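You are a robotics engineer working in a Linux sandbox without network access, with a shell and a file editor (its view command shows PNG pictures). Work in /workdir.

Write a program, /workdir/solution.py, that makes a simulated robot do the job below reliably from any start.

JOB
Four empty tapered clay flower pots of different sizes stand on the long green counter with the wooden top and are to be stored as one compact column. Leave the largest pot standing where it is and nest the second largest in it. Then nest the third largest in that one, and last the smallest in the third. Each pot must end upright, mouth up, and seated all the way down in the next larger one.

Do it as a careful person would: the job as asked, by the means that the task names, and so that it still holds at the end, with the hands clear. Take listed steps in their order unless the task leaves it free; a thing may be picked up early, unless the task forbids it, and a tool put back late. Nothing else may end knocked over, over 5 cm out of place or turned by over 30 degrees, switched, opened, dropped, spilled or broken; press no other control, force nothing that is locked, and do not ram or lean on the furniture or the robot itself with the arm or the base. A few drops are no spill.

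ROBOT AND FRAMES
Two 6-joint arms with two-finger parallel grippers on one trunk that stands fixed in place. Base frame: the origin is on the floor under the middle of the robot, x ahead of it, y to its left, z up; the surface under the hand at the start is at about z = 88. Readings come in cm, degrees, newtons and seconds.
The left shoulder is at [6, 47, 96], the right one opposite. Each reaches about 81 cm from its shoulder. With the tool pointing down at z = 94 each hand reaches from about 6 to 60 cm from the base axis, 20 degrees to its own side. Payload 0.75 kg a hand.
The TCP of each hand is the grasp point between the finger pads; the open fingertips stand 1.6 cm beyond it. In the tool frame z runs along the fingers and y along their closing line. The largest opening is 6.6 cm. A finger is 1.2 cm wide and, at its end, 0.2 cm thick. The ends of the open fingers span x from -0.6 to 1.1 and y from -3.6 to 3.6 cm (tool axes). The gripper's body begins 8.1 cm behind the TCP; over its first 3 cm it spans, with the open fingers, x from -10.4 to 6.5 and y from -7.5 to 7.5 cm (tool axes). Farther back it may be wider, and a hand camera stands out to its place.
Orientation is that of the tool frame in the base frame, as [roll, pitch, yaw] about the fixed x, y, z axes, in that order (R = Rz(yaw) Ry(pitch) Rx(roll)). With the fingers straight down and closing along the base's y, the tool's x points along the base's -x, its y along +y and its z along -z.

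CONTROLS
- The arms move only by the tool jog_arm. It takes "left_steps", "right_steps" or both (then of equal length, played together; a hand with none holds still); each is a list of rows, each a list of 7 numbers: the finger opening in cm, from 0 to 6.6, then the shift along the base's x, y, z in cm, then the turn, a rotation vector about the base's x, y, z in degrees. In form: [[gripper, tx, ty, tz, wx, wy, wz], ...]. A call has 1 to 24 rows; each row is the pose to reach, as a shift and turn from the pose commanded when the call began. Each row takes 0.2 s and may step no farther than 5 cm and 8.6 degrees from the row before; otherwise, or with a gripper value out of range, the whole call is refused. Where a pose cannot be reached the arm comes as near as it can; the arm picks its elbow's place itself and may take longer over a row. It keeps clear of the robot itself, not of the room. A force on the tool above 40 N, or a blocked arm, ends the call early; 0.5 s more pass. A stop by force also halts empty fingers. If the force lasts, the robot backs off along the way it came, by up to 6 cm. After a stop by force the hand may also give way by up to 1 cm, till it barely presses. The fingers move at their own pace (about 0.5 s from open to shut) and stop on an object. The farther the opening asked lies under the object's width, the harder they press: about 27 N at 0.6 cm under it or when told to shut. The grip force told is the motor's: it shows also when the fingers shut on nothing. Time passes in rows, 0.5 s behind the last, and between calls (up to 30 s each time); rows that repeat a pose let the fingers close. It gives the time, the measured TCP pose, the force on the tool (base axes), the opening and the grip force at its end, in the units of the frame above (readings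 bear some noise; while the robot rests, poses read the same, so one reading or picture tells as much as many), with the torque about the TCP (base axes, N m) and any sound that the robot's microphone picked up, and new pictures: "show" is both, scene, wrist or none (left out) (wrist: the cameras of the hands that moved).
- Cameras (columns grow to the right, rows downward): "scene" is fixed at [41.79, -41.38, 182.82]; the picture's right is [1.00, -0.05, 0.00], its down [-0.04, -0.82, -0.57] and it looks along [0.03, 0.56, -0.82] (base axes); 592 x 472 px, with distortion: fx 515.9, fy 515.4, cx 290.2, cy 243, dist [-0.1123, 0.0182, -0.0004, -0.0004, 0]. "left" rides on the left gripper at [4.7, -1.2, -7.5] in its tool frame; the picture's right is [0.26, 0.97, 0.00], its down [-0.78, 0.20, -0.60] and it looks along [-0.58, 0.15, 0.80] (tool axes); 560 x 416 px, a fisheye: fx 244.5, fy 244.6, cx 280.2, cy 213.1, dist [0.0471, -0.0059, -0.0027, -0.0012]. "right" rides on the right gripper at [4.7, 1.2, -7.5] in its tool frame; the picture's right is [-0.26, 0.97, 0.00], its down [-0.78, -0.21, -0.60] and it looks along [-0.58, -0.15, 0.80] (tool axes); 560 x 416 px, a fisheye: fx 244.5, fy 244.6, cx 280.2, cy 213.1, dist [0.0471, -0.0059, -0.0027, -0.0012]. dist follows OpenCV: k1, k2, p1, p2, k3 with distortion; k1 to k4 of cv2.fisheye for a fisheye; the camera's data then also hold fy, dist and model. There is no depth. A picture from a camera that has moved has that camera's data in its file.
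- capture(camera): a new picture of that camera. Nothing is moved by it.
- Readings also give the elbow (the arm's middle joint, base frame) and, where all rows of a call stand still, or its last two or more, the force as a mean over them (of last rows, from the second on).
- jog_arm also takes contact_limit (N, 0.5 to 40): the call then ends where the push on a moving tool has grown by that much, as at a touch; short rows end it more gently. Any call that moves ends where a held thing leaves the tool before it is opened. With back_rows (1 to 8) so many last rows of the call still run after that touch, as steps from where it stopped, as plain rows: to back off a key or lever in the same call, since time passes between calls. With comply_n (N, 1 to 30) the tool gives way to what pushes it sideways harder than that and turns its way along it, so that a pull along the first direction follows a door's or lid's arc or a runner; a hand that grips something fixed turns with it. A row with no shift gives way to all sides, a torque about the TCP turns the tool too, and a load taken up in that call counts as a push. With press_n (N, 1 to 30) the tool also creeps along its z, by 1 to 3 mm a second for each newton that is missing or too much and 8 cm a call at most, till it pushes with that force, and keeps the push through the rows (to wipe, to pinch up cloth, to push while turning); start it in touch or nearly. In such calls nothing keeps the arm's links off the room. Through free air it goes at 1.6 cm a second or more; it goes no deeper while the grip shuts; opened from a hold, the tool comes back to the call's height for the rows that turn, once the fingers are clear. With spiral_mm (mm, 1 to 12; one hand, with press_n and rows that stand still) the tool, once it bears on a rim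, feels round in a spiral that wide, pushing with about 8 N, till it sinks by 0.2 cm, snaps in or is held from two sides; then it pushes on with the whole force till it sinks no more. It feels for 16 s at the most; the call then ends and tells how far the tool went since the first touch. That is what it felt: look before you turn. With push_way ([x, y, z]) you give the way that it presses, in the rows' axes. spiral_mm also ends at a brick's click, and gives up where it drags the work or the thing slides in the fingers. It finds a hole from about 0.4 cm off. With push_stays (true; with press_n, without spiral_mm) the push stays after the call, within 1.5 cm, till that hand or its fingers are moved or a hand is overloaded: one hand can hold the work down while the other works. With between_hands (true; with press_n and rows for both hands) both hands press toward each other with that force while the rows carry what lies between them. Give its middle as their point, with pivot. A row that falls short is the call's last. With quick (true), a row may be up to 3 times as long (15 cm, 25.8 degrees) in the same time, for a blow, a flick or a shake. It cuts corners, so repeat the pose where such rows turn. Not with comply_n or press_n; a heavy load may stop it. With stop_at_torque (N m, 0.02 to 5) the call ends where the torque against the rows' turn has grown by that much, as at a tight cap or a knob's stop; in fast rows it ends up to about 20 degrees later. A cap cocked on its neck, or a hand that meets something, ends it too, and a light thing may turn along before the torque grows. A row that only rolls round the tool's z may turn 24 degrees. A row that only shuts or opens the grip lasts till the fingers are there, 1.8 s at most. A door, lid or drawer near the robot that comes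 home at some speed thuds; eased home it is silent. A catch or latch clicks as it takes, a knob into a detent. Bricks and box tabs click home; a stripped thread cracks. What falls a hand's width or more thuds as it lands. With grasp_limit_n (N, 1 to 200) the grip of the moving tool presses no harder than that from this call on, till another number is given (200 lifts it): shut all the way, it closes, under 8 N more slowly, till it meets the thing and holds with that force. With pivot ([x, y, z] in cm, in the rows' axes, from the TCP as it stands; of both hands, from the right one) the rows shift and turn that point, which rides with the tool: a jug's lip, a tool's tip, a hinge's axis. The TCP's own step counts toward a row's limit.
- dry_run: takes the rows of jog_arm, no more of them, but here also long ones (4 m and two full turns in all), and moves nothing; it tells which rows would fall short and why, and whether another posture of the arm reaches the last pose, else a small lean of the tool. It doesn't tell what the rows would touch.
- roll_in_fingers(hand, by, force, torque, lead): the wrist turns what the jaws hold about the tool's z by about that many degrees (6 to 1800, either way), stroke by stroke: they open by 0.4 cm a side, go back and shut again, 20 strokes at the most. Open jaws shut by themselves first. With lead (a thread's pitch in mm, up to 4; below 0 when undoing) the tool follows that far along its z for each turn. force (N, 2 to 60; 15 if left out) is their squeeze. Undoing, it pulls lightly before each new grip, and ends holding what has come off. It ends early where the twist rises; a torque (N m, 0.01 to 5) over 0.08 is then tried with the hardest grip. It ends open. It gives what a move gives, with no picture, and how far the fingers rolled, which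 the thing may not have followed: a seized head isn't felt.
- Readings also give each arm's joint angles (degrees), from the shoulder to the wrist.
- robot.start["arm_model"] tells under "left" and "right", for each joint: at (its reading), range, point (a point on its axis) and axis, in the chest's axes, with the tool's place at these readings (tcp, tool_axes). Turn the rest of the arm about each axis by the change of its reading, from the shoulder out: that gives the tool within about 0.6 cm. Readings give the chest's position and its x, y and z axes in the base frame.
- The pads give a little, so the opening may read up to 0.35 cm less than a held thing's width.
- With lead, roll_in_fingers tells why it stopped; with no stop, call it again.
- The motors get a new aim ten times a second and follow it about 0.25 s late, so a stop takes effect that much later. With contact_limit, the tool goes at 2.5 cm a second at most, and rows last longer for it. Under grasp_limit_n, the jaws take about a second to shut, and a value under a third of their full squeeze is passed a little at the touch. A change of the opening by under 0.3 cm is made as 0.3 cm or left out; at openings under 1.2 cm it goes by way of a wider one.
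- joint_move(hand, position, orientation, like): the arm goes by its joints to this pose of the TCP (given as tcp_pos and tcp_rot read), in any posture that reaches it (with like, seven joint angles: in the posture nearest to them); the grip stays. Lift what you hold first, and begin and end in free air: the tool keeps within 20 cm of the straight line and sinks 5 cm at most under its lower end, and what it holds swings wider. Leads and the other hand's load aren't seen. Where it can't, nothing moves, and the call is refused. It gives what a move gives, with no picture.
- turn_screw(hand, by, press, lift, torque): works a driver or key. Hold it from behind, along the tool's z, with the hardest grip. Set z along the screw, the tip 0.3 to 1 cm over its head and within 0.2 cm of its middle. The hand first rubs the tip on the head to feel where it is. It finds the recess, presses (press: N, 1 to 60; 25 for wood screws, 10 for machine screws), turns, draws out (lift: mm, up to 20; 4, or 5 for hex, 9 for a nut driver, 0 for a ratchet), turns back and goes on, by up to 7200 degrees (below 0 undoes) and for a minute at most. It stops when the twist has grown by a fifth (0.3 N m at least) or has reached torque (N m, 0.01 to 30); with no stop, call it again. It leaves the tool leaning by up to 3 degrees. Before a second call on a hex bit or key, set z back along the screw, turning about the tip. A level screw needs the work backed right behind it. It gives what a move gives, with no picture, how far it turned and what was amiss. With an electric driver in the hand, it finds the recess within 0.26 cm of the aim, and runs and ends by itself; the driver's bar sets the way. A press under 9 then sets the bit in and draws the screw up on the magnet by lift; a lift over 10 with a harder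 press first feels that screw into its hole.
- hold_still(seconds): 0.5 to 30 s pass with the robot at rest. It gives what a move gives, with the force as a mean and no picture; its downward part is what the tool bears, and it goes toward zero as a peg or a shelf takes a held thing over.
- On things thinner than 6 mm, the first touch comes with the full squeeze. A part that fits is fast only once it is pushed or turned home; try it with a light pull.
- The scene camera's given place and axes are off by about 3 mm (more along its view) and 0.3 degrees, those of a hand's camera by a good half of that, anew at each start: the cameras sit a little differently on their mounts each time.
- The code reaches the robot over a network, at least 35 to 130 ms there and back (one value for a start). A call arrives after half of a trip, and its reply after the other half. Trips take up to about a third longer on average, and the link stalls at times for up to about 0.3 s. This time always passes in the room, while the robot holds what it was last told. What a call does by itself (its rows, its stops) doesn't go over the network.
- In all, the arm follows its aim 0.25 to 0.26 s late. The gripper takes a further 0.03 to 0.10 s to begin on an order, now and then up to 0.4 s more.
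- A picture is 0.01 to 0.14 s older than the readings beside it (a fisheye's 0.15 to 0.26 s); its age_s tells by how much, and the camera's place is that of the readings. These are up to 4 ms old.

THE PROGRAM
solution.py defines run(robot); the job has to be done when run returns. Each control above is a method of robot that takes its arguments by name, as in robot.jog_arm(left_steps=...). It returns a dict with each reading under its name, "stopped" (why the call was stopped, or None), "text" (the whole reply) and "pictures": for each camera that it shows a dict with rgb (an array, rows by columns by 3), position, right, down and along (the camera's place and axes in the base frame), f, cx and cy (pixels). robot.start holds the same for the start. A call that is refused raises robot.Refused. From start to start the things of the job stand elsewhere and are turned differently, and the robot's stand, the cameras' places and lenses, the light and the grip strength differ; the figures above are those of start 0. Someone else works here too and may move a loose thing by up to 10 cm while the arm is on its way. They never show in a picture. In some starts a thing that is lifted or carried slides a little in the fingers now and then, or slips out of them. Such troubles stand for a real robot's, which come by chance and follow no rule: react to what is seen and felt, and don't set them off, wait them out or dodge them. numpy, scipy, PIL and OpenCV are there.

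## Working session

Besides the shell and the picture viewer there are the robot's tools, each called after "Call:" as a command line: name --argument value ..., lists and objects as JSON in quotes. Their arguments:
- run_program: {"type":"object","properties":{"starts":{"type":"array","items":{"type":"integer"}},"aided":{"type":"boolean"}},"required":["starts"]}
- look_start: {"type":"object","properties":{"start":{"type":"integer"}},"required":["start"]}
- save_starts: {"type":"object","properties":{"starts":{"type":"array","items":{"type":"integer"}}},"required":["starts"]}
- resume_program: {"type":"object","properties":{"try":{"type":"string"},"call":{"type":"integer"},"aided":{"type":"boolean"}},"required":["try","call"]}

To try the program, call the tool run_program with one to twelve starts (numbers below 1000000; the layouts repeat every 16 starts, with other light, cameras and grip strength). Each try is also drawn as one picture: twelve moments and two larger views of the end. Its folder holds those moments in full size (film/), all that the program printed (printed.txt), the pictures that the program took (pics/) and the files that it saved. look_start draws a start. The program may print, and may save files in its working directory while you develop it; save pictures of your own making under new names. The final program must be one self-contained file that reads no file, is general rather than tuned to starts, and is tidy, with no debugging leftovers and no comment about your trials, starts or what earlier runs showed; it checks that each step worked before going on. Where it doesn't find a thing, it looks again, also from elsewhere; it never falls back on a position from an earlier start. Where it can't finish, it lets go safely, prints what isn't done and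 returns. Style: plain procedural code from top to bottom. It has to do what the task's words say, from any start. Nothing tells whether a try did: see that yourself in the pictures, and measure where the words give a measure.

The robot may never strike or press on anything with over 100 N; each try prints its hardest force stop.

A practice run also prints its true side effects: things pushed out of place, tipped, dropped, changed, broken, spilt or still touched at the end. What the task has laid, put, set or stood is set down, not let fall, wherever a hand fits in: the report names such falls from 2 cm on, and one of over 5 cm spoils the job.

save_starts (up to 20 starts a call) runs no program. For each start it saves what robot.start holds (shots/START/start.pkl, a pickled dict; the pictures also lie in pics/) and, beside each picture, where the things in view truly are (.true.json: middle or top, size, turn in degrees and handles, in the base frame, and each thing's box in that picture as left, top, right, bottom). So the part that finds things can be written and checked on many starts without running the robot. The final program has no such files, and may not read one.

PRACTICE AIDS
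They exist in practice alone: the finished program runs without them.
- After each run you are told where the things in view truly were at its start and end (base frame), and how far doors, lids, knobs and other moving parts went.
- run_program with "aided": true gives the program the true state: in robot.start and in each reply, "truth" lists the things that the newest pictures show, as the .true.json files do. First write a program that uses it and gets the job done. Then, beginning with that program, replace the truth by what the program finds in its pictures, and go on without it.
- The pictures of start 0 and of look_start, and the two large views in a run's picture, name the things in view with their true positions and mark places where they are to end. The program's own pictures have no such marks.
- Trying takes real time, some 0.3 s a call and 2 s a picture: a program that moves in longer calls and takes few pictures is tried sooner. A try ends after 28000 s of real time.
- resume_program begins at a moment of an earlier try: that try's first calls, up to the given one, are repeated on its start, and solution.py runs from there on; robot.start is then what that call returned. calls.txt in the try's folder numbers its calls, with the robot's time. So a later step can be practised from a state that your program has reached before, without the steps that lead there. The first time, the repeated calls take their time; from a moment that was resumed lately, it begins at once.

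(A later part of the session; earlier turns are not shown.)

Call:
run_program --starts '[64,65,66,67,68,69,70,71,73,74,75,78]' --aided true

```text
start 64: the program ran to its end; ended at 263 s after 157 calls; force stops 0; side effects: none; picture: runs/038_start64/film.png
truly, at the start (base frame, cm): clay pot middle [38.8, 6.1, 92.0], turned 137.0 degrees; clay pot middle [67.5, -15.3, 91.1], turned -100.0 degrees; clay pot top [38.8, 6.1, 88.5], turned 137.0 degrees; clay pot middle [43.6, -11.6, 90.7], turned -49.0 degrees; clay pot top [67.5, -15.3, 88.5], turned -100.0 degrees; clay pot middle [58.9, 3.8, 92.9], turned 113.0 degrees; coffee mill crank middle [70.5, -18.8, 109.5], turned to 0.0 degrees (shut 0.0, open 360.0)
truly, at the end (base frame, cm): clay pot middle [58.3, 4.2, 92.9], turned 150.0 degrees; clay pot top [58.2, 4.2, 88.5], turned 105.0 degrees; clay pot middle [58.3, 4.2, 92.6], turned -75.0 degrees; clay pot top [58.3, 4.2, 89.4], turned 150.0 degrees; clay pot middle [58.3, 4.2, 94.0], turned -30.0 degrees; clay pot top [58.3, 4.2, 89.9], turned -75.0 degrees; batter jug middle [41.9, 54.8, 93.0], turned 30.0 degrees; slice of bread middle [37.4, -63.0, 88.7]; kettle lid middle [60.1, -53.5, 109.5], turned to -0.0 degrees (shut 0.0, open 82.0); kettle switch middle [50.3, -58.7, 91.8], turned to 0.0 degrees (shut 0.0, open 14.0); kettle middle [60.0, -56.3, 99.4], turned -90.0 degrees; slice of bread middle [37.4, -78.0, 88.7]; kettle base middle [60.0, -53.2, 89.1], turned -90.0 degrees
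truly, parts that move: coffee mill crank turns from 0 (shut) to 360 (open) degrees: 0 at the start, 0 to 0 on the way, 0 at the end; kettle lid turns from 0 (shut) to 82 (open) degrees: -0 at the start, -0 to -0 on the way, -0 at the end; Bougies drawer slides from 0 (shut) to 409 (open) mm: 0 at the start, 0 to 0 on the way, 0 at the end; Bouchons drawer slides from 0 (shut) to 409 (open) mm: 0 at the start, 0 to 0 on the way, 0 at the end; kettle switch turns from 0 (shut) to 14 (open) degrees: 0 at the start, 0 to 0 on the way, 0 at the end; Moules drawer slides from 0 (shut) to 409 (open) mm: 0 at the start, 0 to 0 on the way, 0 at the end

start 65: the program ran to its end; ended at 204 s after 141 calls; force stops 0; side effects: none; picture: runs/038_start65/film.png
truly, at the start (base frame, cm): clay pot middle [29.2, -0.5, 92.0], turned 57.0 degrees; clay pot top [50.3, -6.0, 88.5], turned 122.0 degrees; clay pot middle [55.9, -26.6, 91.1], turned -19.0 degrees; clay pot top [29.2, -0.5, 88.5], turned 57.0 degrees; clay pot middle [36.6, -26.7, 90.7], turned 53.0 degrees; clay pot top [55.9, -26.6, 88.5], turned -19.0 degrees; batter jug middle [36.9, 39.8, 93.0], turned 30.0 degrees; waffle iron lid middle [47.8, 67.0, 98.0], turned to -0.0 degrees (shut 0.0, open 105.0); coffee mill crank middle [65.5, -33.8, 109.5], turned to 0.0 degrees (shut 0.0, open 360.0); waffle iron middle [49.5, 67.0, 92.7], turned -90.0 degrees; clay pot middle [50.3, -6.0, 92.9], turned 122.0 degrees; cream jug middle [62.6, 32.6, 94.0], turned 10.0 degrees
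truly, at the end (base frame, cm): clay pot middle [50.0, -5.7, 92.9], turned 35.0 degrees; clay pot top [50.0, -5.7, 88.5], turned 125.0 degrees; clay pot middle [50.0, -5.7, 92.6], turned -10.0 degrees; clay pot top [50.0, -5.7, 89.4], turned 35.0 degrees; clay pot middle [50.0, -5.7, 94.0], turned 80.0 degrees; clay pot top [50.0, -5.7, 89.9], turned -10.0 degrees; batter jug middle [36.9, 39.8, 93.0], turned 30.0 degrees; waffle iron lid middle [47.8, 67.0, 98.0], turned to -0.0 degrees (shut 0.0, open 105.0); kettle lid middle [55.1, -68.5, 109.5], turned to -0.0 degrees (shut 0.0, open 82.0); waffle iron middle [49.5, 67.0, 92.7], turned -90.0 degrees; kettle switch middle [45.3, -73.7, 91.8], turned to 0.0 degrees (shut 0.0, open 14.0); kettle middle [55.0, -71.3, 99.4], turned -90.0 degrees; slice of bread middle [32.4, -78.0, 88.7]; coffee mill crank middle [65.5, -33.8, 109.5], turned to 0.0 degrees (shut 0.0, open 360.0); kettle base middle [55.0, -68.2, 89.1], turned -90.0 degrees; cream jug middle [62.6, 32.6, 94.0], turned 10.0 degrees
truly, parts that move: waffle iron lid turns from 0 (shut) to 105 (open) degrees: -0 at the start, -0 to -0 on the way, -0 at the end; coffee mill crank turns from 0 (shut) to 360 (open) degrees: 0 at the start, 0 to 0 on the way, 0 at the end; Bouchons drawer slides from 0 (shut) to 409 (open) mm: 0 at the start, 0 to 0 on the way, 0 at the end; Moules drawer slides from 0 (shut) to 409 (open) mm: 0 at the start, 0 to 0 on the way, 0 at the end; kettle lid turns from 0 (shut) to 82 (open) degrees: -0 at the start, -0 to -0 on the way, -0 at the end; Bougies drawer slides from 0 (shut) to 409 (open) mm: 0 at the start, 0 to 0 on the way, 0 at the end; kettle switch turns from 0 (shut) to 14 (open) degrees: 0 at the start, 0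 to 0 on the way, 0 at the end

start 66: the program ran to its end; ended at 214 s after 145 calls; force stops 0; side effects: none; picture: runs/038_start66/film.png
truly, at the start (base frame, cm): clay pot middle [34.2, 8.9, 92.0], turned 96.0 degrees; clay pot top [53.8, -7.7, 88.5], turned 18.0 degrees; clay pot middle [65.6, -35.4, 91.1], turned -61.0 degrees; clay pot top [34.2, 8.9, 88.5], turned 96.0 degrees; clay pot middle [47.5, -32.4, 90.7], turned 107.0 degrees; clay pot top [65.6, -35.4, 88.5], turned -61.0 degrees; batter jug middle [41.9, 39.8, 93.0], turned 30.0 degrees; waffle iron lid middle [52.8, 67.0, 98.0], turned to -0.0 degrees (shut 0.0, open 105.0); clay pot middle [53.8, -7.7, 92.9], turned 18.0 degrees; waffle iron middle [54.5, 67.0, 92.7], turned -90.0 degrees
truly, at the end (base frame, cm): clay pot middle [54.3, -6.8, 92.9], turned 74.0 degrees; clay pot top [54.3, -6.8, 88.5], turned 29.0 degrees; clay pot middle [54.3, -6.8, 92.6], turned -61.0 degrees; clay pot top [54.3, -6.8, 89.4], turned 74.0 degrees; clay pot middle [54.3, -6.8, 94.0], turned 164.0 degrees; clay pot top [54.3, -6.8, 89.9], turned -61.0 degrees; batter jug middle [41.9, 39.8, 93.0], turned 30.0 degrees; waffle iron lid middle [52.8, 67.0, 98.0], turned to -0.0 degrees (shut 0.0, open 105.0); kettle lid middle [60.1, -68.5, 109.5], turned to -0.0 degrees (shut 0.0, open 82.0); waffle iron middle [54.5, 67.0, 92.7], turned -90.0 degrees; slice of bread middle [37.4, -78.0, 88.7]; kettle switch middle [50.3, -73.7, 91.8], turned to 0.0 degrees (shut 0.0, open 14.0); kettle middle [60.0, -71.3, 99.4], turned -90.0 degrees; coffee mill crank middle [70.5, -33.8, 109.5], turned to 0.0 degrees (shut 0.0, open 360.0)
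truly, parts that move: waffle iron lid turns from 0 (shut) to 105 (open) degrees: -0 at the start, -0 to -0 on the way, -0 at the end; coffee mill crank turns from 0 (shut) to 360 (open) degrees: 0 at the start, 0 to 0 on the way, 0 at the end; Bougies drawer slides from 0 (shut) to 409 (open) mm: 0 at the start, 0 to 0 on the way, 0 at the end; kettle lid turns from 0 (shut) to 82 (open) degrees: -0 at the start, -0 to -0 on the way, -0 at the end; Bouchons drawer slides from 0 (shut) to 409 (open) mm: 0 at the start, 0 to 0 on the way, 0 at the end; Serviettes drawer slides from 0 (shut) to 409 (open) mm: 0 at the start, 0 to 0 on the way, 0 at the end; Moules drawer slides from 0 (shut) to 409 (open) mm: 0 at the start, 0 to 0 on the way, 0 at the end; kettle switch turns from 0 (shut) to 14 (open) degrees: 0 at the start, 0 to 0 on the way, 0 at the end

start 67: the program ran to its end; ended at 208 s after 130 calls; force stops 0; side effects: none; picture: runs/038_start67/film.png
truly, at the start (base frame, cm): clay pot middle [33.1, 22.0, 92.0], turned 67.0 degrees; clay pot middle [58.7, -25.7, 91.1], turned -40.0 degrees; clay pot top [33.1, 22.0, 88.5], turned 67.0 degrees; clay pot middle [32.8, -5.9, 90.7], turned -20.0 degrees; clay pot top [58.7, -25.7, 88.5], turned -40.0 degrees; clay pot middle [48.1, -1.5, 92.9], turned -179.0 degrees; coffee mill crank middle [65.5, -23.8, 109.5], turned to 0.0 degrees (shut 0.0, open 360.0)
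truly, at the end (base frame, cm): clay pot middle [47.9, -1.6, 92.9], turned 49.0 degrees; clay pot top [47.9, -1.6, 88.5], turned -176.0 degrees; clay pot middle [47.9, -1.6, 92.6], turned -41.0 degrees; clay pot top [47.9, -1.6, 89.4], turned 49.0 degrees; clay pot middle [47.9, -1.6, 94.0], turned -41.0 degrees; clay pot top [47.9, -1.6, 89.9], turned -41.0 degrees; batter jug middle [36.9, 49.8, 93.0], turned 30.0 degrees; kettle lid middle [55.1, -58.5, 109.5], turned to -0.0 degrees (shut 0.0, open 82.0); kettle switch middle [45.3, -63.7, 91.8], turned to 0.0 degrees (shut 0.0, open 14.0); slice of bread middle [32.4, -68.0, 88.7]; kettle middle [55.0, -61.3, 99.4], turned -90.0 degrees; kettle base middle [55.0, -58.2, 89.1], turned -90.0 degrees; waffle iron lid middle [47.8, 77.0, 98.0], turned to -0.0 degrees (shut 0.0, open 105.0); cream jug middle [62.6, 42.6, 94.0], turned 10.0 degrees; slice of bread middle [32.4, -83.0, 88.7]; coffee mill crank middle [65.5, -23.8, 109.5], turned to 0.0 degrees (shut 0.0, open 360.0)
truly, parts that move: coffee mill crank turns from 0 (shut) to 360 (open) degrees: 0 at the start, 0 to 0 on the way, 0 at the end; waffle iron lid turns from 0 (shut) to 105 (open) degrees: -0 at the start, -0 to -0 on the way, -0 at the end; kettle lid turns from 0 (shut) to 82 (open) degrees: -0 at the start, -0 to -0 on the way, -0 at the end; Bougies drawer slides from 0 (shut) to 409 (open) mm: 0 at the start, 0 to 0 on the way, 0 at the end; Moules drawer slides from 0 (shut) to 409 (open) mm: 0 at the start, 0 to 0 on the way, 0 at the end; Bouchons drawer slides from 0 (shut) to 409 (open) mm: 0 at the start, 0 to 0 on the way, 0 at the end; Serviettes drawer slides from 0 (shut) to 409 (open) mm: 0 at the start, 0 to 0 on the way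, 0 at the end; kettle switch turns from 0 (shut) to 14 (open) degrees: 0 at the start, 0 to 0 on the way, 0 at the end

start 68: the program ran to its end; ended at 209 s after 140 calls; force stops 0; side effects: none; picture: runs/038_start68/film.png
truly, at the start (base frame, cm): clay pot middle [33.7, 1.9, 92.0], turned -3.0 degrees; clay pot middle [66.2, -16.6, 91.1], turned -90.0 degrees; clay pot top [33.7, 1.9, 88.5], turned -3.0 degrees; clay pot middle [40.4, -10.9, 90.7], turned 79.0 degrees; clay pot top [66.2, -16.6, 88.5], turned -90.0 degrees; batter jug middle [41.9, 44.8, 93.0], turned 30.0 degrees; clay pot middle [52.5, 0.2, 92.9], turned 113.0 degrees; waffle iron lid middle [52.8, 72.0, 98.0], turned to -0.0 degrees (shut 0.0, open 105.0); coffee mill crank middle [70.5, -28.8, 109.5], turned to 0.0 degrees (shut 0.0, open 360.0); waffle iron middle [54.5, 72.0, 92.7], turned -90.0 degrees
truly, at the end (base frame, cm): clay pot middle [52.2, 0.5, 92.9], turned -21.0 degrees; clay pot top [52.2, 0.5, 88.5], turned 114.0 degrees; clay pot middle [52.2, 0.5, 92.6], turned -66.0 degrees; clay pot top [52.2, 0.5, 89.4], turned -21.0 degrees; clay pot middle [52.2, 0.5, 94.0], turned 69.0 degrees; clay pot top [52.2, 0.5, 89.9], turned -66.0 degrees; batter jug middle [41.9, 44.8, 93.0], turned 30.0 degrees; kettle lid middle [60.1, -63.5, 109.5], turned to -0.0 degrees (shut 0.0, open 82.0); slice of bread middle [37.4, -73.0, 88.7]; kettle switch middle [50.3, -68.7, 91.8], turned to 0.0 degrees (shut 0.0, open 14.0); waffle iron lid middle [52.8, 72.0, 98.0], turned to -0.0 degrees (shut 0.0, open 105.0); kettle middle [60.0, -66.3, 99.4], turned -90.0 degrees; kettle base middle [60.0, -63.2, 89.1], turned -90.0 degrees; waffle iron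 middle [54.5, 72.0, 92.7], turned -90.0 degrees
truly, parts that move: waffle iron lid turns from 0 (shut) to 105 (open) degrees: -0 at the start, -0 to -0 on the way, -0 at the end; coffee mill crank turns from 0 (shut) to 360 (open) degrees: 0 at the start, 0 to 0 on the way, 0 at the end; kettle lid turns from 0 (shut) to 82 (open) degrees: -0 at the start, -0 to -0 on the way, -0 at the end; Bougies drawer slides from 0 (shut) to 409 (open) mm: 0 at the start, 0 to 0 on the way, 0 at the end; Bouchons drawer slides from 0 (shut) to 409 (open) mm: 0 at the start, 0 to 0 on the way, 0 at the end; Serviettes drawer slides from 0 (shut) to 409 (open) mm: 0 at the start, 0 to 0 on the way, 0 at the end; kettle switch turns from 0 (shut) to 14 (open) degrees: 0 at the start, 0 to 0 on the way, 0 at the end; Moules drawer slides from 0 (shut) to 409 (open) mm: 0 at the start, 0 to 0 on the way, 0 at the end

start 69: the program ran to its end; ended at 285 s after 187 calls; force stops 0; side effects: none; picture: runs/038_start69/film.png
truly, at the start (base frame, cm): clay pot middle [36.6, 15.0, 92.0], turned 40.0 degrees; clay pot middle [57.0, -12.5, 91.1], turned 159.0 degrees; clay pot top [36.6, 15.0, 88.5], turned 40.0 degrees; clay pot middle [38.8, -5.9, 90.7], turned 25.0 degrees; clay pot top [57.0, -12.5, 88.5], turned 159.0 degrees; clay pot middle [54.9, 0.4, 92.9], turned -89.0 degrees
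truly, at the end (base frame, cm): clay pot middle [54.5, 1.1, 92.9], turned 40.0 degrees; clay pot top [54.5, 1.1, 88.5], turned -95.0 degrees; clay pot middle [54.5, 1.1, 92.6], turned 175.0 degrees; clay pot top [54.5, 1.1, 89.4], turned 40.0 degrees; clay pot middle [54.5, 1.1, 94.0], turned 40.0 degrees; clay pot top [54.5, 1.1, 89.9], turned 175.0 degrees; slice of bread middle [37.4, -63.0, 88.7]; kettle lid middle [60.1, -53.5, 109.5], turned to -0.0 degrees (shut 0.0, open 82.0); kettle switch middle [50.3, -58.7, 91.8], turned to 0.0 degrees (shut 0.0, open 14.0); kettle middle [60.0, -56.3, 99.4], turned -90.0 degrees; slice of bread middle [37.4, -78.0, 88.7]; kettle base middle [60.0, -53.2, 89.1], turned -90.0 degrees
truly, parts that move: coffee mill crank turns from 0 (shut) to 360 (open) degrees: 0 at the start, 0 to 0 on the way, 0 at the end; kettle lid turns from 0 (shut) to 82 (open) degrees: -0 at the start, -0 to -0 on the way, -0 at the end; Bougies drawer slides from 0 (shut) to 409 (open) mm: 0 at the start, 0 to 0 on the way, 0 at the end; Bouchons drawer slides from 0 (shut) to 409 (open) mm: 0 at the start, 0 to 0 on the way, 0 at the end; kettle switch turns from 0 (shut) to 14 (open) degrees: 0 at the start, 0 to 0 on the way, 0 at the end; Moules drawer slides from 0 (shut) to 409 (open) mm: 0 at the start, 0 to 0 on the way, 0 at the end; Serviettes drawer slides from 0 (shut) to 409 (open) mm: 0 at the start, 0 to 0 on the way, 0 at the end

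start 70: the program ran to its end; ended at 255 s after 174 calls; force stops 0; side effects: none; picture: runs/038_start70/film.png
truly, at the start (base frame, cm): clay pot middle [33.6, 0.7, 92.0], turned 96.0 degrees; clay pot middle [64.3, -35.3, 91.1], turned -152.0 degrees; clay pot top [33.6, 0.7, 88.5], turned 96.0 degrees; clay pot middle [49.3, -19.8, 90.7], turned 27.0 degrees; clay pot top [64.3, -35.3, 88.5], turned -152.0 degrees; batter jug middle [41.9, 44.8, 93.0], turned 30.0 degrees; waffle iron lid middle [52.8, 72.0, 98.0], turned to -0.0 degrees (shut 0.0, open 105.0); clay pot middle [59.2, -5.1, 92.9], turned 173.0 degrees; waffle iron middle [54.5, 72.0, 92.7], turned -90.0 degrees; coffee mill crank middle [70.6, -28.8, 109.5], turned to 0.0 degrees (shut 0.0, open 360.0)
truly, at the end (base frame, cm): clay pot middle [59.0, -4.8, 92.9], turned 63.0 degrees; clay pot top [59.0, -4.8, 88.5], turned 153.0 degrees; clay pot middle [59.0, -4.8, 92.6], turned -117.0 degrees; clay pot top [59.0, -4.8, 89.4], turned 63.0 degrees; clay pot middle [59.0, -4.8, 94.0], turned 18.0 degrees; clay pot top [59.0, -4.8, 89.9], turned -117.0 degrees; batter jug middle [41.9, 44.8, 93.0], turned 30.0 degrees; kettle lid middle [60.1, -63.5, 109.5], turned to -0.0 degrees (shut 0.0, open 82.0); slice of bread middle [37.4, -73.0, 88.7]; kettle switch middle [50.4, -68.7, 91.8], turned to 0.0 degrees (shut 0.0, open 14.0); waffle iron lid middle [52.8, 72.0, 98.0], turned to -0.0 degrees (shut 0.0, open 105.0); kettle middle [60.0, -66.3, 99.4], turned -90.0 degrees; kettle base middle [60.0, -63.2, 89.1], turned -90.0 degrees; waffle iron middle [54.5, 72.0, 92.7], turned -90.0 degrees
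truly, parts that move: waffle iron lid turns from 0 (shut) to 105 (open) degrees: -0 at the start, -0 to -0 on the way, -0 at the end; coffee mill crank turns from 0 (shut) to 360 (open) degrees: 0 at the start, 0 to 0 on the way, 0 at the end; Bougies drawer slides from 0 (shut) to 409 (open) mm: 0 at the start, 0 to 0 on the way, 0 at the end; kettle lid turns from 0 (shut) to 82 (open) degrees: -0 at the start, -0 to -0 on the way, -0 at the end; Bouchons drawer slides from 0 (shut) to 409 (open) mm: 0 at the start, 0 to 0 on the way, 0 at the end; Moules drawer slides from 0 (shut) to 409 (open) mm: 0 at the start, 0 to 0 on the way, 0 at the end; kettle switch turns from 0 (shut) to 14 (open) degrees: 0 at the start, 0 to 0 on the way, 0 at the end; waffle iron switch turns from 0 (shut) to 48 (open) degrees: 0 at the start, 0 to 0 on the way, 0 at the end

start 71: the program ran to its end; ended at 209 s after 140 calls; force stops 0; side effects: none; picture: runs/038_start71/film.png
truly, at the start (base frame, cm): clay pot middle [37.6, -3.9, 92.0], turned -115.0 degrees; clay pot top [50.7, -10.3, 88.5], turned 92.0 degrees; clay pot middle [63.9, -33.9, 91.1], turned -96.0 degrees; clay pot top [37.6, -3.9, 88.5], turned -115.0 degrees; clay pot middle [36.1, -21.4, 90.7], turned -45.0 degrees; clay pot top [63.9, -33.9, 88.5], turned -96.0 degrees; batter jug middle [41.9, 39.8, 93.0], turned 30.0 degrees; clay pot middle [50.7, -10.3, 92.9], turned 92.0 degrees; waffle iron lid middle [52.8, 67.0, 98.0], turned to -0.0 degrees (shut 0.0, open 105.0); waffle iron middle [54.5, 67.0, 92.7], turned -90.0 degrees; coffee mill crank middle [70.5, -33.8, 109.5], turned to 0.0 degrees (shut 0.0, open 360.0)
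truly, at the end (base frame, cm): clay pot middle [50.6, -11.2, 92.9], turned -132.0 degrees; clay pot top [50.6, -11.2, 88.5], turned 93.0 degrees; clay pot middle [50.6, -11.2, 92.6], turned -87.0 degrees; clay pot top [50.6, -11.2, 89.4], turned -132.0 degrees; clay pot middle [50.6, -11.2, 94.0], turned -42.0 degrees; clay pot top [50.6, -11.2, 89.9], turned -87.0 degrees; batter jug middle [41.9, 39.8, 93.0], turned 30.0 degrees; waffle iron lid middle [52.8, 67.0, 98.0], turned to -0.0 degrees (shut 0.0, open 105.0); kettle lid middle [60.1, -68.5, 109.5], turned to -0.0 degrees (shut 0.0, open 82.0); waffle iron middle [54.5, 67.0, 92.7], turned -90.0 degrees; slice of bread middle [37.4, -78.0, 88.7]; kettle switch middle [50.3, -73.7, 91.8], turned to 0.0 degrees (shut 0.0, open 14.0); kettle middle [60.0, -71.3, 99.4], turned -90.0 degrees; coffee mill crank middle [70.5, -33.8, 109.5], turned to 0.0 degrees (shut 0.0, open 360.0)
truly, parts that move: waffle iron lid turns from 0 (shut) to 105 (open) degrees: -0 at the start, -0 to -0 on the way, -0 at the end; coffee mill crank turns from 0 (shut) to 360 (open) degrees: 0 at the start, 0 to 0 on the way, 0 at the end; Bougies drawer slides from 0 (shut) to 409 (open) mm: 0 at the start, 0 to 0 on the way, 0 at the end; Moules drawer slides from 0 (shut) to 409 (open) mm: 0 at the start, 0 to 0 on the way, 0 at the end; waffle iron switch turns from 0 (shut) to 48 (open) degrees: 0 at the start, 0 to 0 on the way, 0 at the end; Bouchons drawer slides from 0 (shut) to 409 (open) mm: 0 at the start, 0 to 0 on the way, 0 at the end; kettle lid turns from 0 (shut) to 82 (open) degrees: -0 at the start, -0 to -0 on the way, -0 at the end; kettle switch turns from 0 (shut) to 14 (open) degrees: 0 at the start, 0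 to 0 on the way, 0 at the end

start 73: the program ran to its end; ended at 349 s after 242 calls; force stops 0; side effects: none; picture: runs/038_start73/film.png
truly, at the start (base frame, cm): clay pot middle [28.4, 22.9, 92.0], turned -5.0 degrees; clay pot middle [59.9, -18.3, 91.1], turned 87.0 degrees; clay pot top [28.4, 22.9, 88.5], turned -5.0 degrees; clay pot middle [36.5, -1.6, 90.7], turned 126.0 degrees; clay pot top [59.9, -18.3, 88.5], turned 87.0 degrees; kettle lid middle [55.1, -48.5, 109.5], turned to -0.0 degrees (shut 0.0, open 82.0); kettle switch middle [45.3, -53.7, 91.8], turned to 0.0 degrees (shut 0.0, open 14.0); slice of bread middle [32.4, -58.0, 88.7]; kettle middle [55.0, -51.3, 99.4], turned -90.0 degrees; clay pot middle [54.0, 6.4, 92.9], turned -35.0 degrees; kettle base middle [55.0, -48.2, 89.1], turned -90.0 degrees; slice of bread middle [32.4, -73.0, 88.7]
truly, at the end (base frame, cm): clay pot middle [53.5, 6.7, 92.9], turned -39.0 degrees; clay pot top [53.6, 6.7, 88.5], turned -39.0 degrees; clay pot middle [53.5, 6.7, 92.6], turned 96.0 degrees; clay pot top [53.5, 6.7, 89.4], turned -39.0 degrees; clay pot middle [53.5, 6.7, 94.0], turned 96.0 degrees; clay pot top [53.5, 6.7, 89.9], turned 96.0 degrees; kettle lid middle [55.1, -48.5, 109.5], turned to -0.0 degrees (shut 0.0, open 82.0); slice of bread middle [32.4, -58.0, 88.7]; kettle switch middle [45.3, -53.7, 91.8], turned to 0.0 degrees (shut 0.0, open 14.0); kettle middle [55.0, -51.3, 99.4], turned -90.0 degrees; slice of bread middle [32.4, -73.0, 88.7]; kettle base middle [55.0, -48.2, 89.1], turned -90.0 degrees
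truly, parts that move: kettle lid turns from 0 (shut) to 82 (open) degrees: -0 at the start, -0 to -0 on the way, -0 at the end; kettle switch turns from 0 (shut) to 14 (open) degrees: 0 at the start, 0 to 0 on the way, 0 at the end; Bouchons drawer slides from 0 (shut) to 409 (open) mm: 0 at the start, 0 to 0 on the way, 0 at the end; coffee mill crank turns from 0 (shut) to 360 (open) degrees: 0 at the start, 0 to 0 on the way, 0 at the end; Bougies drawer slides from 0 (shut) to 409 (open) mm: 0 at the start, 0 to 0 on the way, 0 at the end; Moules drawer slides from 0 (shut) to 409 (open) mm: 0 at the start, 0 to 0 on the way, 0 at the end

start 74: the program ran to its end; ended at 330 s after 199 calls; force stops 0; side effects: none; picture: runs/038_start74/film.png
truly, at the start (base frame, cm): clay pot middle [42.0, 9.2, 92.0], turned -125.0 degrees; clay pot middle [72.7, -15.3, 91.1], turned 154.0 degrees; clay pot top [42.0, 9.2, 88.5], turned -125.0 degrees; clay pot middle [55.8, -15.9, 90.7], turned 131.0 degrees; clay pot top [72.7, -15.3, 88.5], turned 154.0 degrees; clay pot middle [60.0, 5.7, 92.9], turned -175.0 degrees
truly, at the end (base frame, cm): clay pot middle [59.9, 5.7, 92.9], turned -119.0 degrees; clay pot top [59.9, 5.7, 88.5], turned -164.0 degrees; clay pot middle [59.9, 5.7, 92.6], turned 151.0 degrees; clay pot top [59.8, 5.7, 89.4], turned -119.0 degrees; clay pot middle [59.8, 5.7, 94.0], turned 151.0 degrees; clay pot top [59.9, 5.7, 89.9], turned 151.0 degrees; slice of bread middle [42.4, -58.0, 88.7]; kettle switch middle [55.3, -53.7, 91.8], turned to 0.0 degrees (shut 0.0, open 14.0); kettle lid middle [65.1, -48.5, 109.5], turned to -0.0 degrees (shut 0.0, open 82.0); slice of bread middle [42.4, -73.0, 88.7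]; kettle middle [65.0, -51.3, 99.4], turned -90.0 degrees; kettle base middle [65.0, -48.2, 89.1], turned -90.0 degrees
truly, parts that move: kettle lid turns from 0 (shut) to 82 (open) degrees: -0 at the start, -0 to -0 on the way, -0 at the end; coffee mill crank turns from 0 (shut) to 360 (open) degrees: 0 at the start, 0 to 0 on the way, 0 at the end; kettle switch turns from 0 (shut) to 14 (open) degrees: 0 at the start, 0 to 0 on the way, 0 at the end; Bougies drawer slides from 0 (shut) to 409 (open) mm: 0 at the start, 0 to 0 on the way, 0 at the end; Moules drawer slides from 0 (shut) to 409 (open) mm: 0 at the start, 0 to 0 on the way, 0 at the end

start 75: the program ran to its end; ended at 235 s after 144 calls; force stops 0; side effects: none; picture: runs/038_start75/film.png
truly, at the start (base frame, cm): clay pot middle [34.3, 8.6, 92.0], turned 1.0 degrees; clay pot middle [55.6, -20.2, 91.1], turned 134.0 degrees; clay pot top [34.3, 8.6, 88.5], turned 1.0 degrees; clay pot middle [35.7, -8.3, 90.7], turned 39.0 degrees; clay pot top [55.6, -20.2, 88.5], turned 134.0 degrees; clay pot middle [52.9, 2.9, 92.9], turned 11.0 degrees
truly, at the end (base frame, cm): clay pot middle [52.4, 2.8, 92.9], turned 11.0 degrees; clay pot top [52.4, 2.8, 88.5], turned 11.0 degrees; clay pot middle [52.4, 2.8, 92.6], turned 146.0 degrees; clay pot top [52.4, 2.8, 89.4], turned 11.0 degrees; clay pot middle [52.4, 2.8, 93.9], turned 56.0 degrees; clay pot top [52.4, 2.8, 89.9], turned 146.0 degrees; batter jug middle [41.9, 54.8, 93.0], turned 30.0 degrees; slice of bread middle [37.4, -63.0, 88.7]; kettle lid middle [60.1, -53.5, 109.5], turned to -0.0 degrees (shut 0.0, open 82.0); kettle middle [60.0, -56.3, 99.4], turned -90.0 degrees; kettle base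 middle [60.0, -53.2, 89.1], turned -90.0 degrees; slice of bread middle [37.4, -78.0, 88.7]
truly, parts that move: coffee mill crank turns from 0 (shut) to 360 (open) degrees: 0 at the start, 0 to 0 on the way, 0 at the end; Bougies drawer slides from 0 (shut) to 409 (open) mm: 0 at the start, 0 to 0 on the way, 0 at the end; kettle lid turns from 0 (shut) to 82 (open) degrees: -0 at the start, -0 to -0 on the way, -0 at the end; kettle switch turns from 0 (shut) to 14 (open) degrees: 0 at the start, 0 to 0 on the way, 0 at the end; Bouchons drawer slides from 0 (shut) to 409 (open) mm: 0 at the start, 0 to 0 on the way, 0 at the end; Moules drawer slides from 0 (shut) to 409 (open) mm: 0 at the start, 0 to 0 on the way, 0 at the end

start 78: the program ran to its end; ended at 189 s after 129 calls; force stops 0; side effects: none; picture: runs/038_start78/film.png
truly, at the start (base frame, cm): clay pot middle [43.5, 9.3, 92.0], turned 173.0 degrees; clay pot middle [54.1, -21.8, 91.1], turned 129.0 degrees; clay pot top [43.5, 9.3, 88.5], turned 173.0 degrees; clay pot middle [29.8, -22.5, 90.7], turned 175.0 degrees; clay pot top [54.1, -21.8, 88.5], turned 129.0 degrees; batter jug middle [36.9, 49.8, 93.0], turned 30.0 degrees; clay pot middle [48.0, -4.6, 92.9], turned 90.0 degrees; coffee mill crank middle [65.5, -23.8, 109.5], turned to 0.0 degrees (shut 0.0, open 360.0); waffle iron lid middle [47.8, 77.0, 98.0], turned to -0.0 degrees (shut 0.0, open 105.0); cream jug middle [62.6, 42.6, 94.0], turned 10.0 degrees
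truly, at the end (base frame, cm): clay pot middle [48.4, -4.7, 92.9], turned 170.0 degrees; clay pot top [48.4, -4.7, 88.5], turned 80.0 degrees; clay pot middle [48.4, -4.7, 92.6], turned 170.0 degrees; clay pot top [48.4, -4.7, 89.4], turned 170.0 degrees; clay pot middle [48.4, -4.7, 94.0], turned 170.0 degrees; clay pot top [48.4, -4.7, 89.9], turned 170.0 degrees; batter jug middle [36.9, 49.8, 93.0], turned 30.0 degrees; kettle lid middle [55.1, -58.5, 109.5], turned to -0.0 degrees (shut 0.0, open 82.0); kettle switch middle [45.3, -63.7, 91.8], turned to 0.0 degrees (shut 0.0, open 14.0); slice of bread middle [32.4, -68.0, 88.7]; kettle middle [55.0, -61.3, 99.4], turned -90.0 degrees; kettle base middle [55.0, -58.2, 89.1], turned -90.0 degrees; waffle iron lid middle [47.8, 77.0, 98.0], turned to -0.0 degrees (shut 0.0, open 105.0); cream jug middle [62.6, 42.6, 94.0], turned 10.0 degrees; slice of bread middle [32.4, -83.0, 88.7]; coffee mill crank middle [65.5, -23.8, 109.5], turned to 0.0 degrees (shut 0.0, open 360.0)
truly, parts that move: coffee mill crank turns from 0 (shut) to 360 (open) degrees: 0 at the start, 0 to 0 on the way, 0 at the end; waffle iron lid turns from 0 (shut) to 105 (open) degrees: -0 at the start, -0 to -0 on the way, -0 at the end; kettle lid turns from 0 (shut) to 82 (open) degrees: -0 at the start, -0 to -0 on the way, -0 at the end; Bougies drawer slides from 0 (shut) to 409 (open) mm: 0 at the start, 0 to 0 on the way, 0 at the end; Moules drawer slides from 0 (shut) to 409 (open) mm: 0 at the start, 0 to 0 on the way, 0 at the end; Bouchons drawer slides from 0 (shut) to 409 (open) mm: 0 at the start, 0 to 0 on the way, 0 at the end; kettle switch turns from 0 (shut) to 14 (open) degrees: 0 at the start, 0 to 0 on the way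, 0 at the end
```

```bash
cd /workdir && ls && cp -r src tmp/src_v9 && python dev/sm.py 038 2>&1 | head -150
```

```text
build.py
dev
pics
runs
shots
solution.py
src
start0
tmp
038_start64 L0 9:92.9 7:92.6 6:94.0 col 0.8cm -8deg pinches 7 moves 4  
038_start65 L1 9:92.9 7:92.6 6:94.0 col 0.4cm 3deg pinches 8 moves 3 {'sightF': 2} 
038_start66 L2 9:92.9 7:92.6 6:94.0 col 1.0cm 11deg pinches 9 moves 3 {'sightF': 1} 
038_start67 L3 9:92.9 7:92.6 6:94.0 col 0.2cm 3deg pinches 7 moves 3 {'sightF': 2} 
038_start68 L4 9:92.9 7:92.6 6:94.0 col 0.4cm 1deg pinches 8 moves 3  
038_start69 L5 9:92.9 7:92.6 6:94.0 col 0.8cm -6deg pinches 11 moves 4 {'slip': 1, 'sightF': 3, 'followF': 1, 'travelF': 1} 
038_start70 L6 9:92.9 7:92.6 6:94.0 col 0.4cm -20deg pinches 10 moves 3  
038_start71 L7 9:92.9 7:92.6 6:94.0 col 0.9cm 1deg pinches 10 moves 3 {'sightF': 2} 
038_start73 L9 9:92.9 7:92.6 6:94.0 col 0.5cm -4deg pinches 14 moves 7 {'slip': 3, 'sightF': 1, 'followF': 3, 'travelF': 1} 
038_start74 L10 9:92.9 7:92.6 6:94.0 col 0.1cm 11deg pinches 9 moves 5  
038_start75 L11 9:92.9 7:92.6 6:93.9 col 0.5cm 0deg pinches 6 moves 3 {'sightF': 2} 
038_start78 L14 9:92.9 7:92.6 6:94.0 col 0.4cm -10deg pinches 7 moves 3 {'sightF': 3} 
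```

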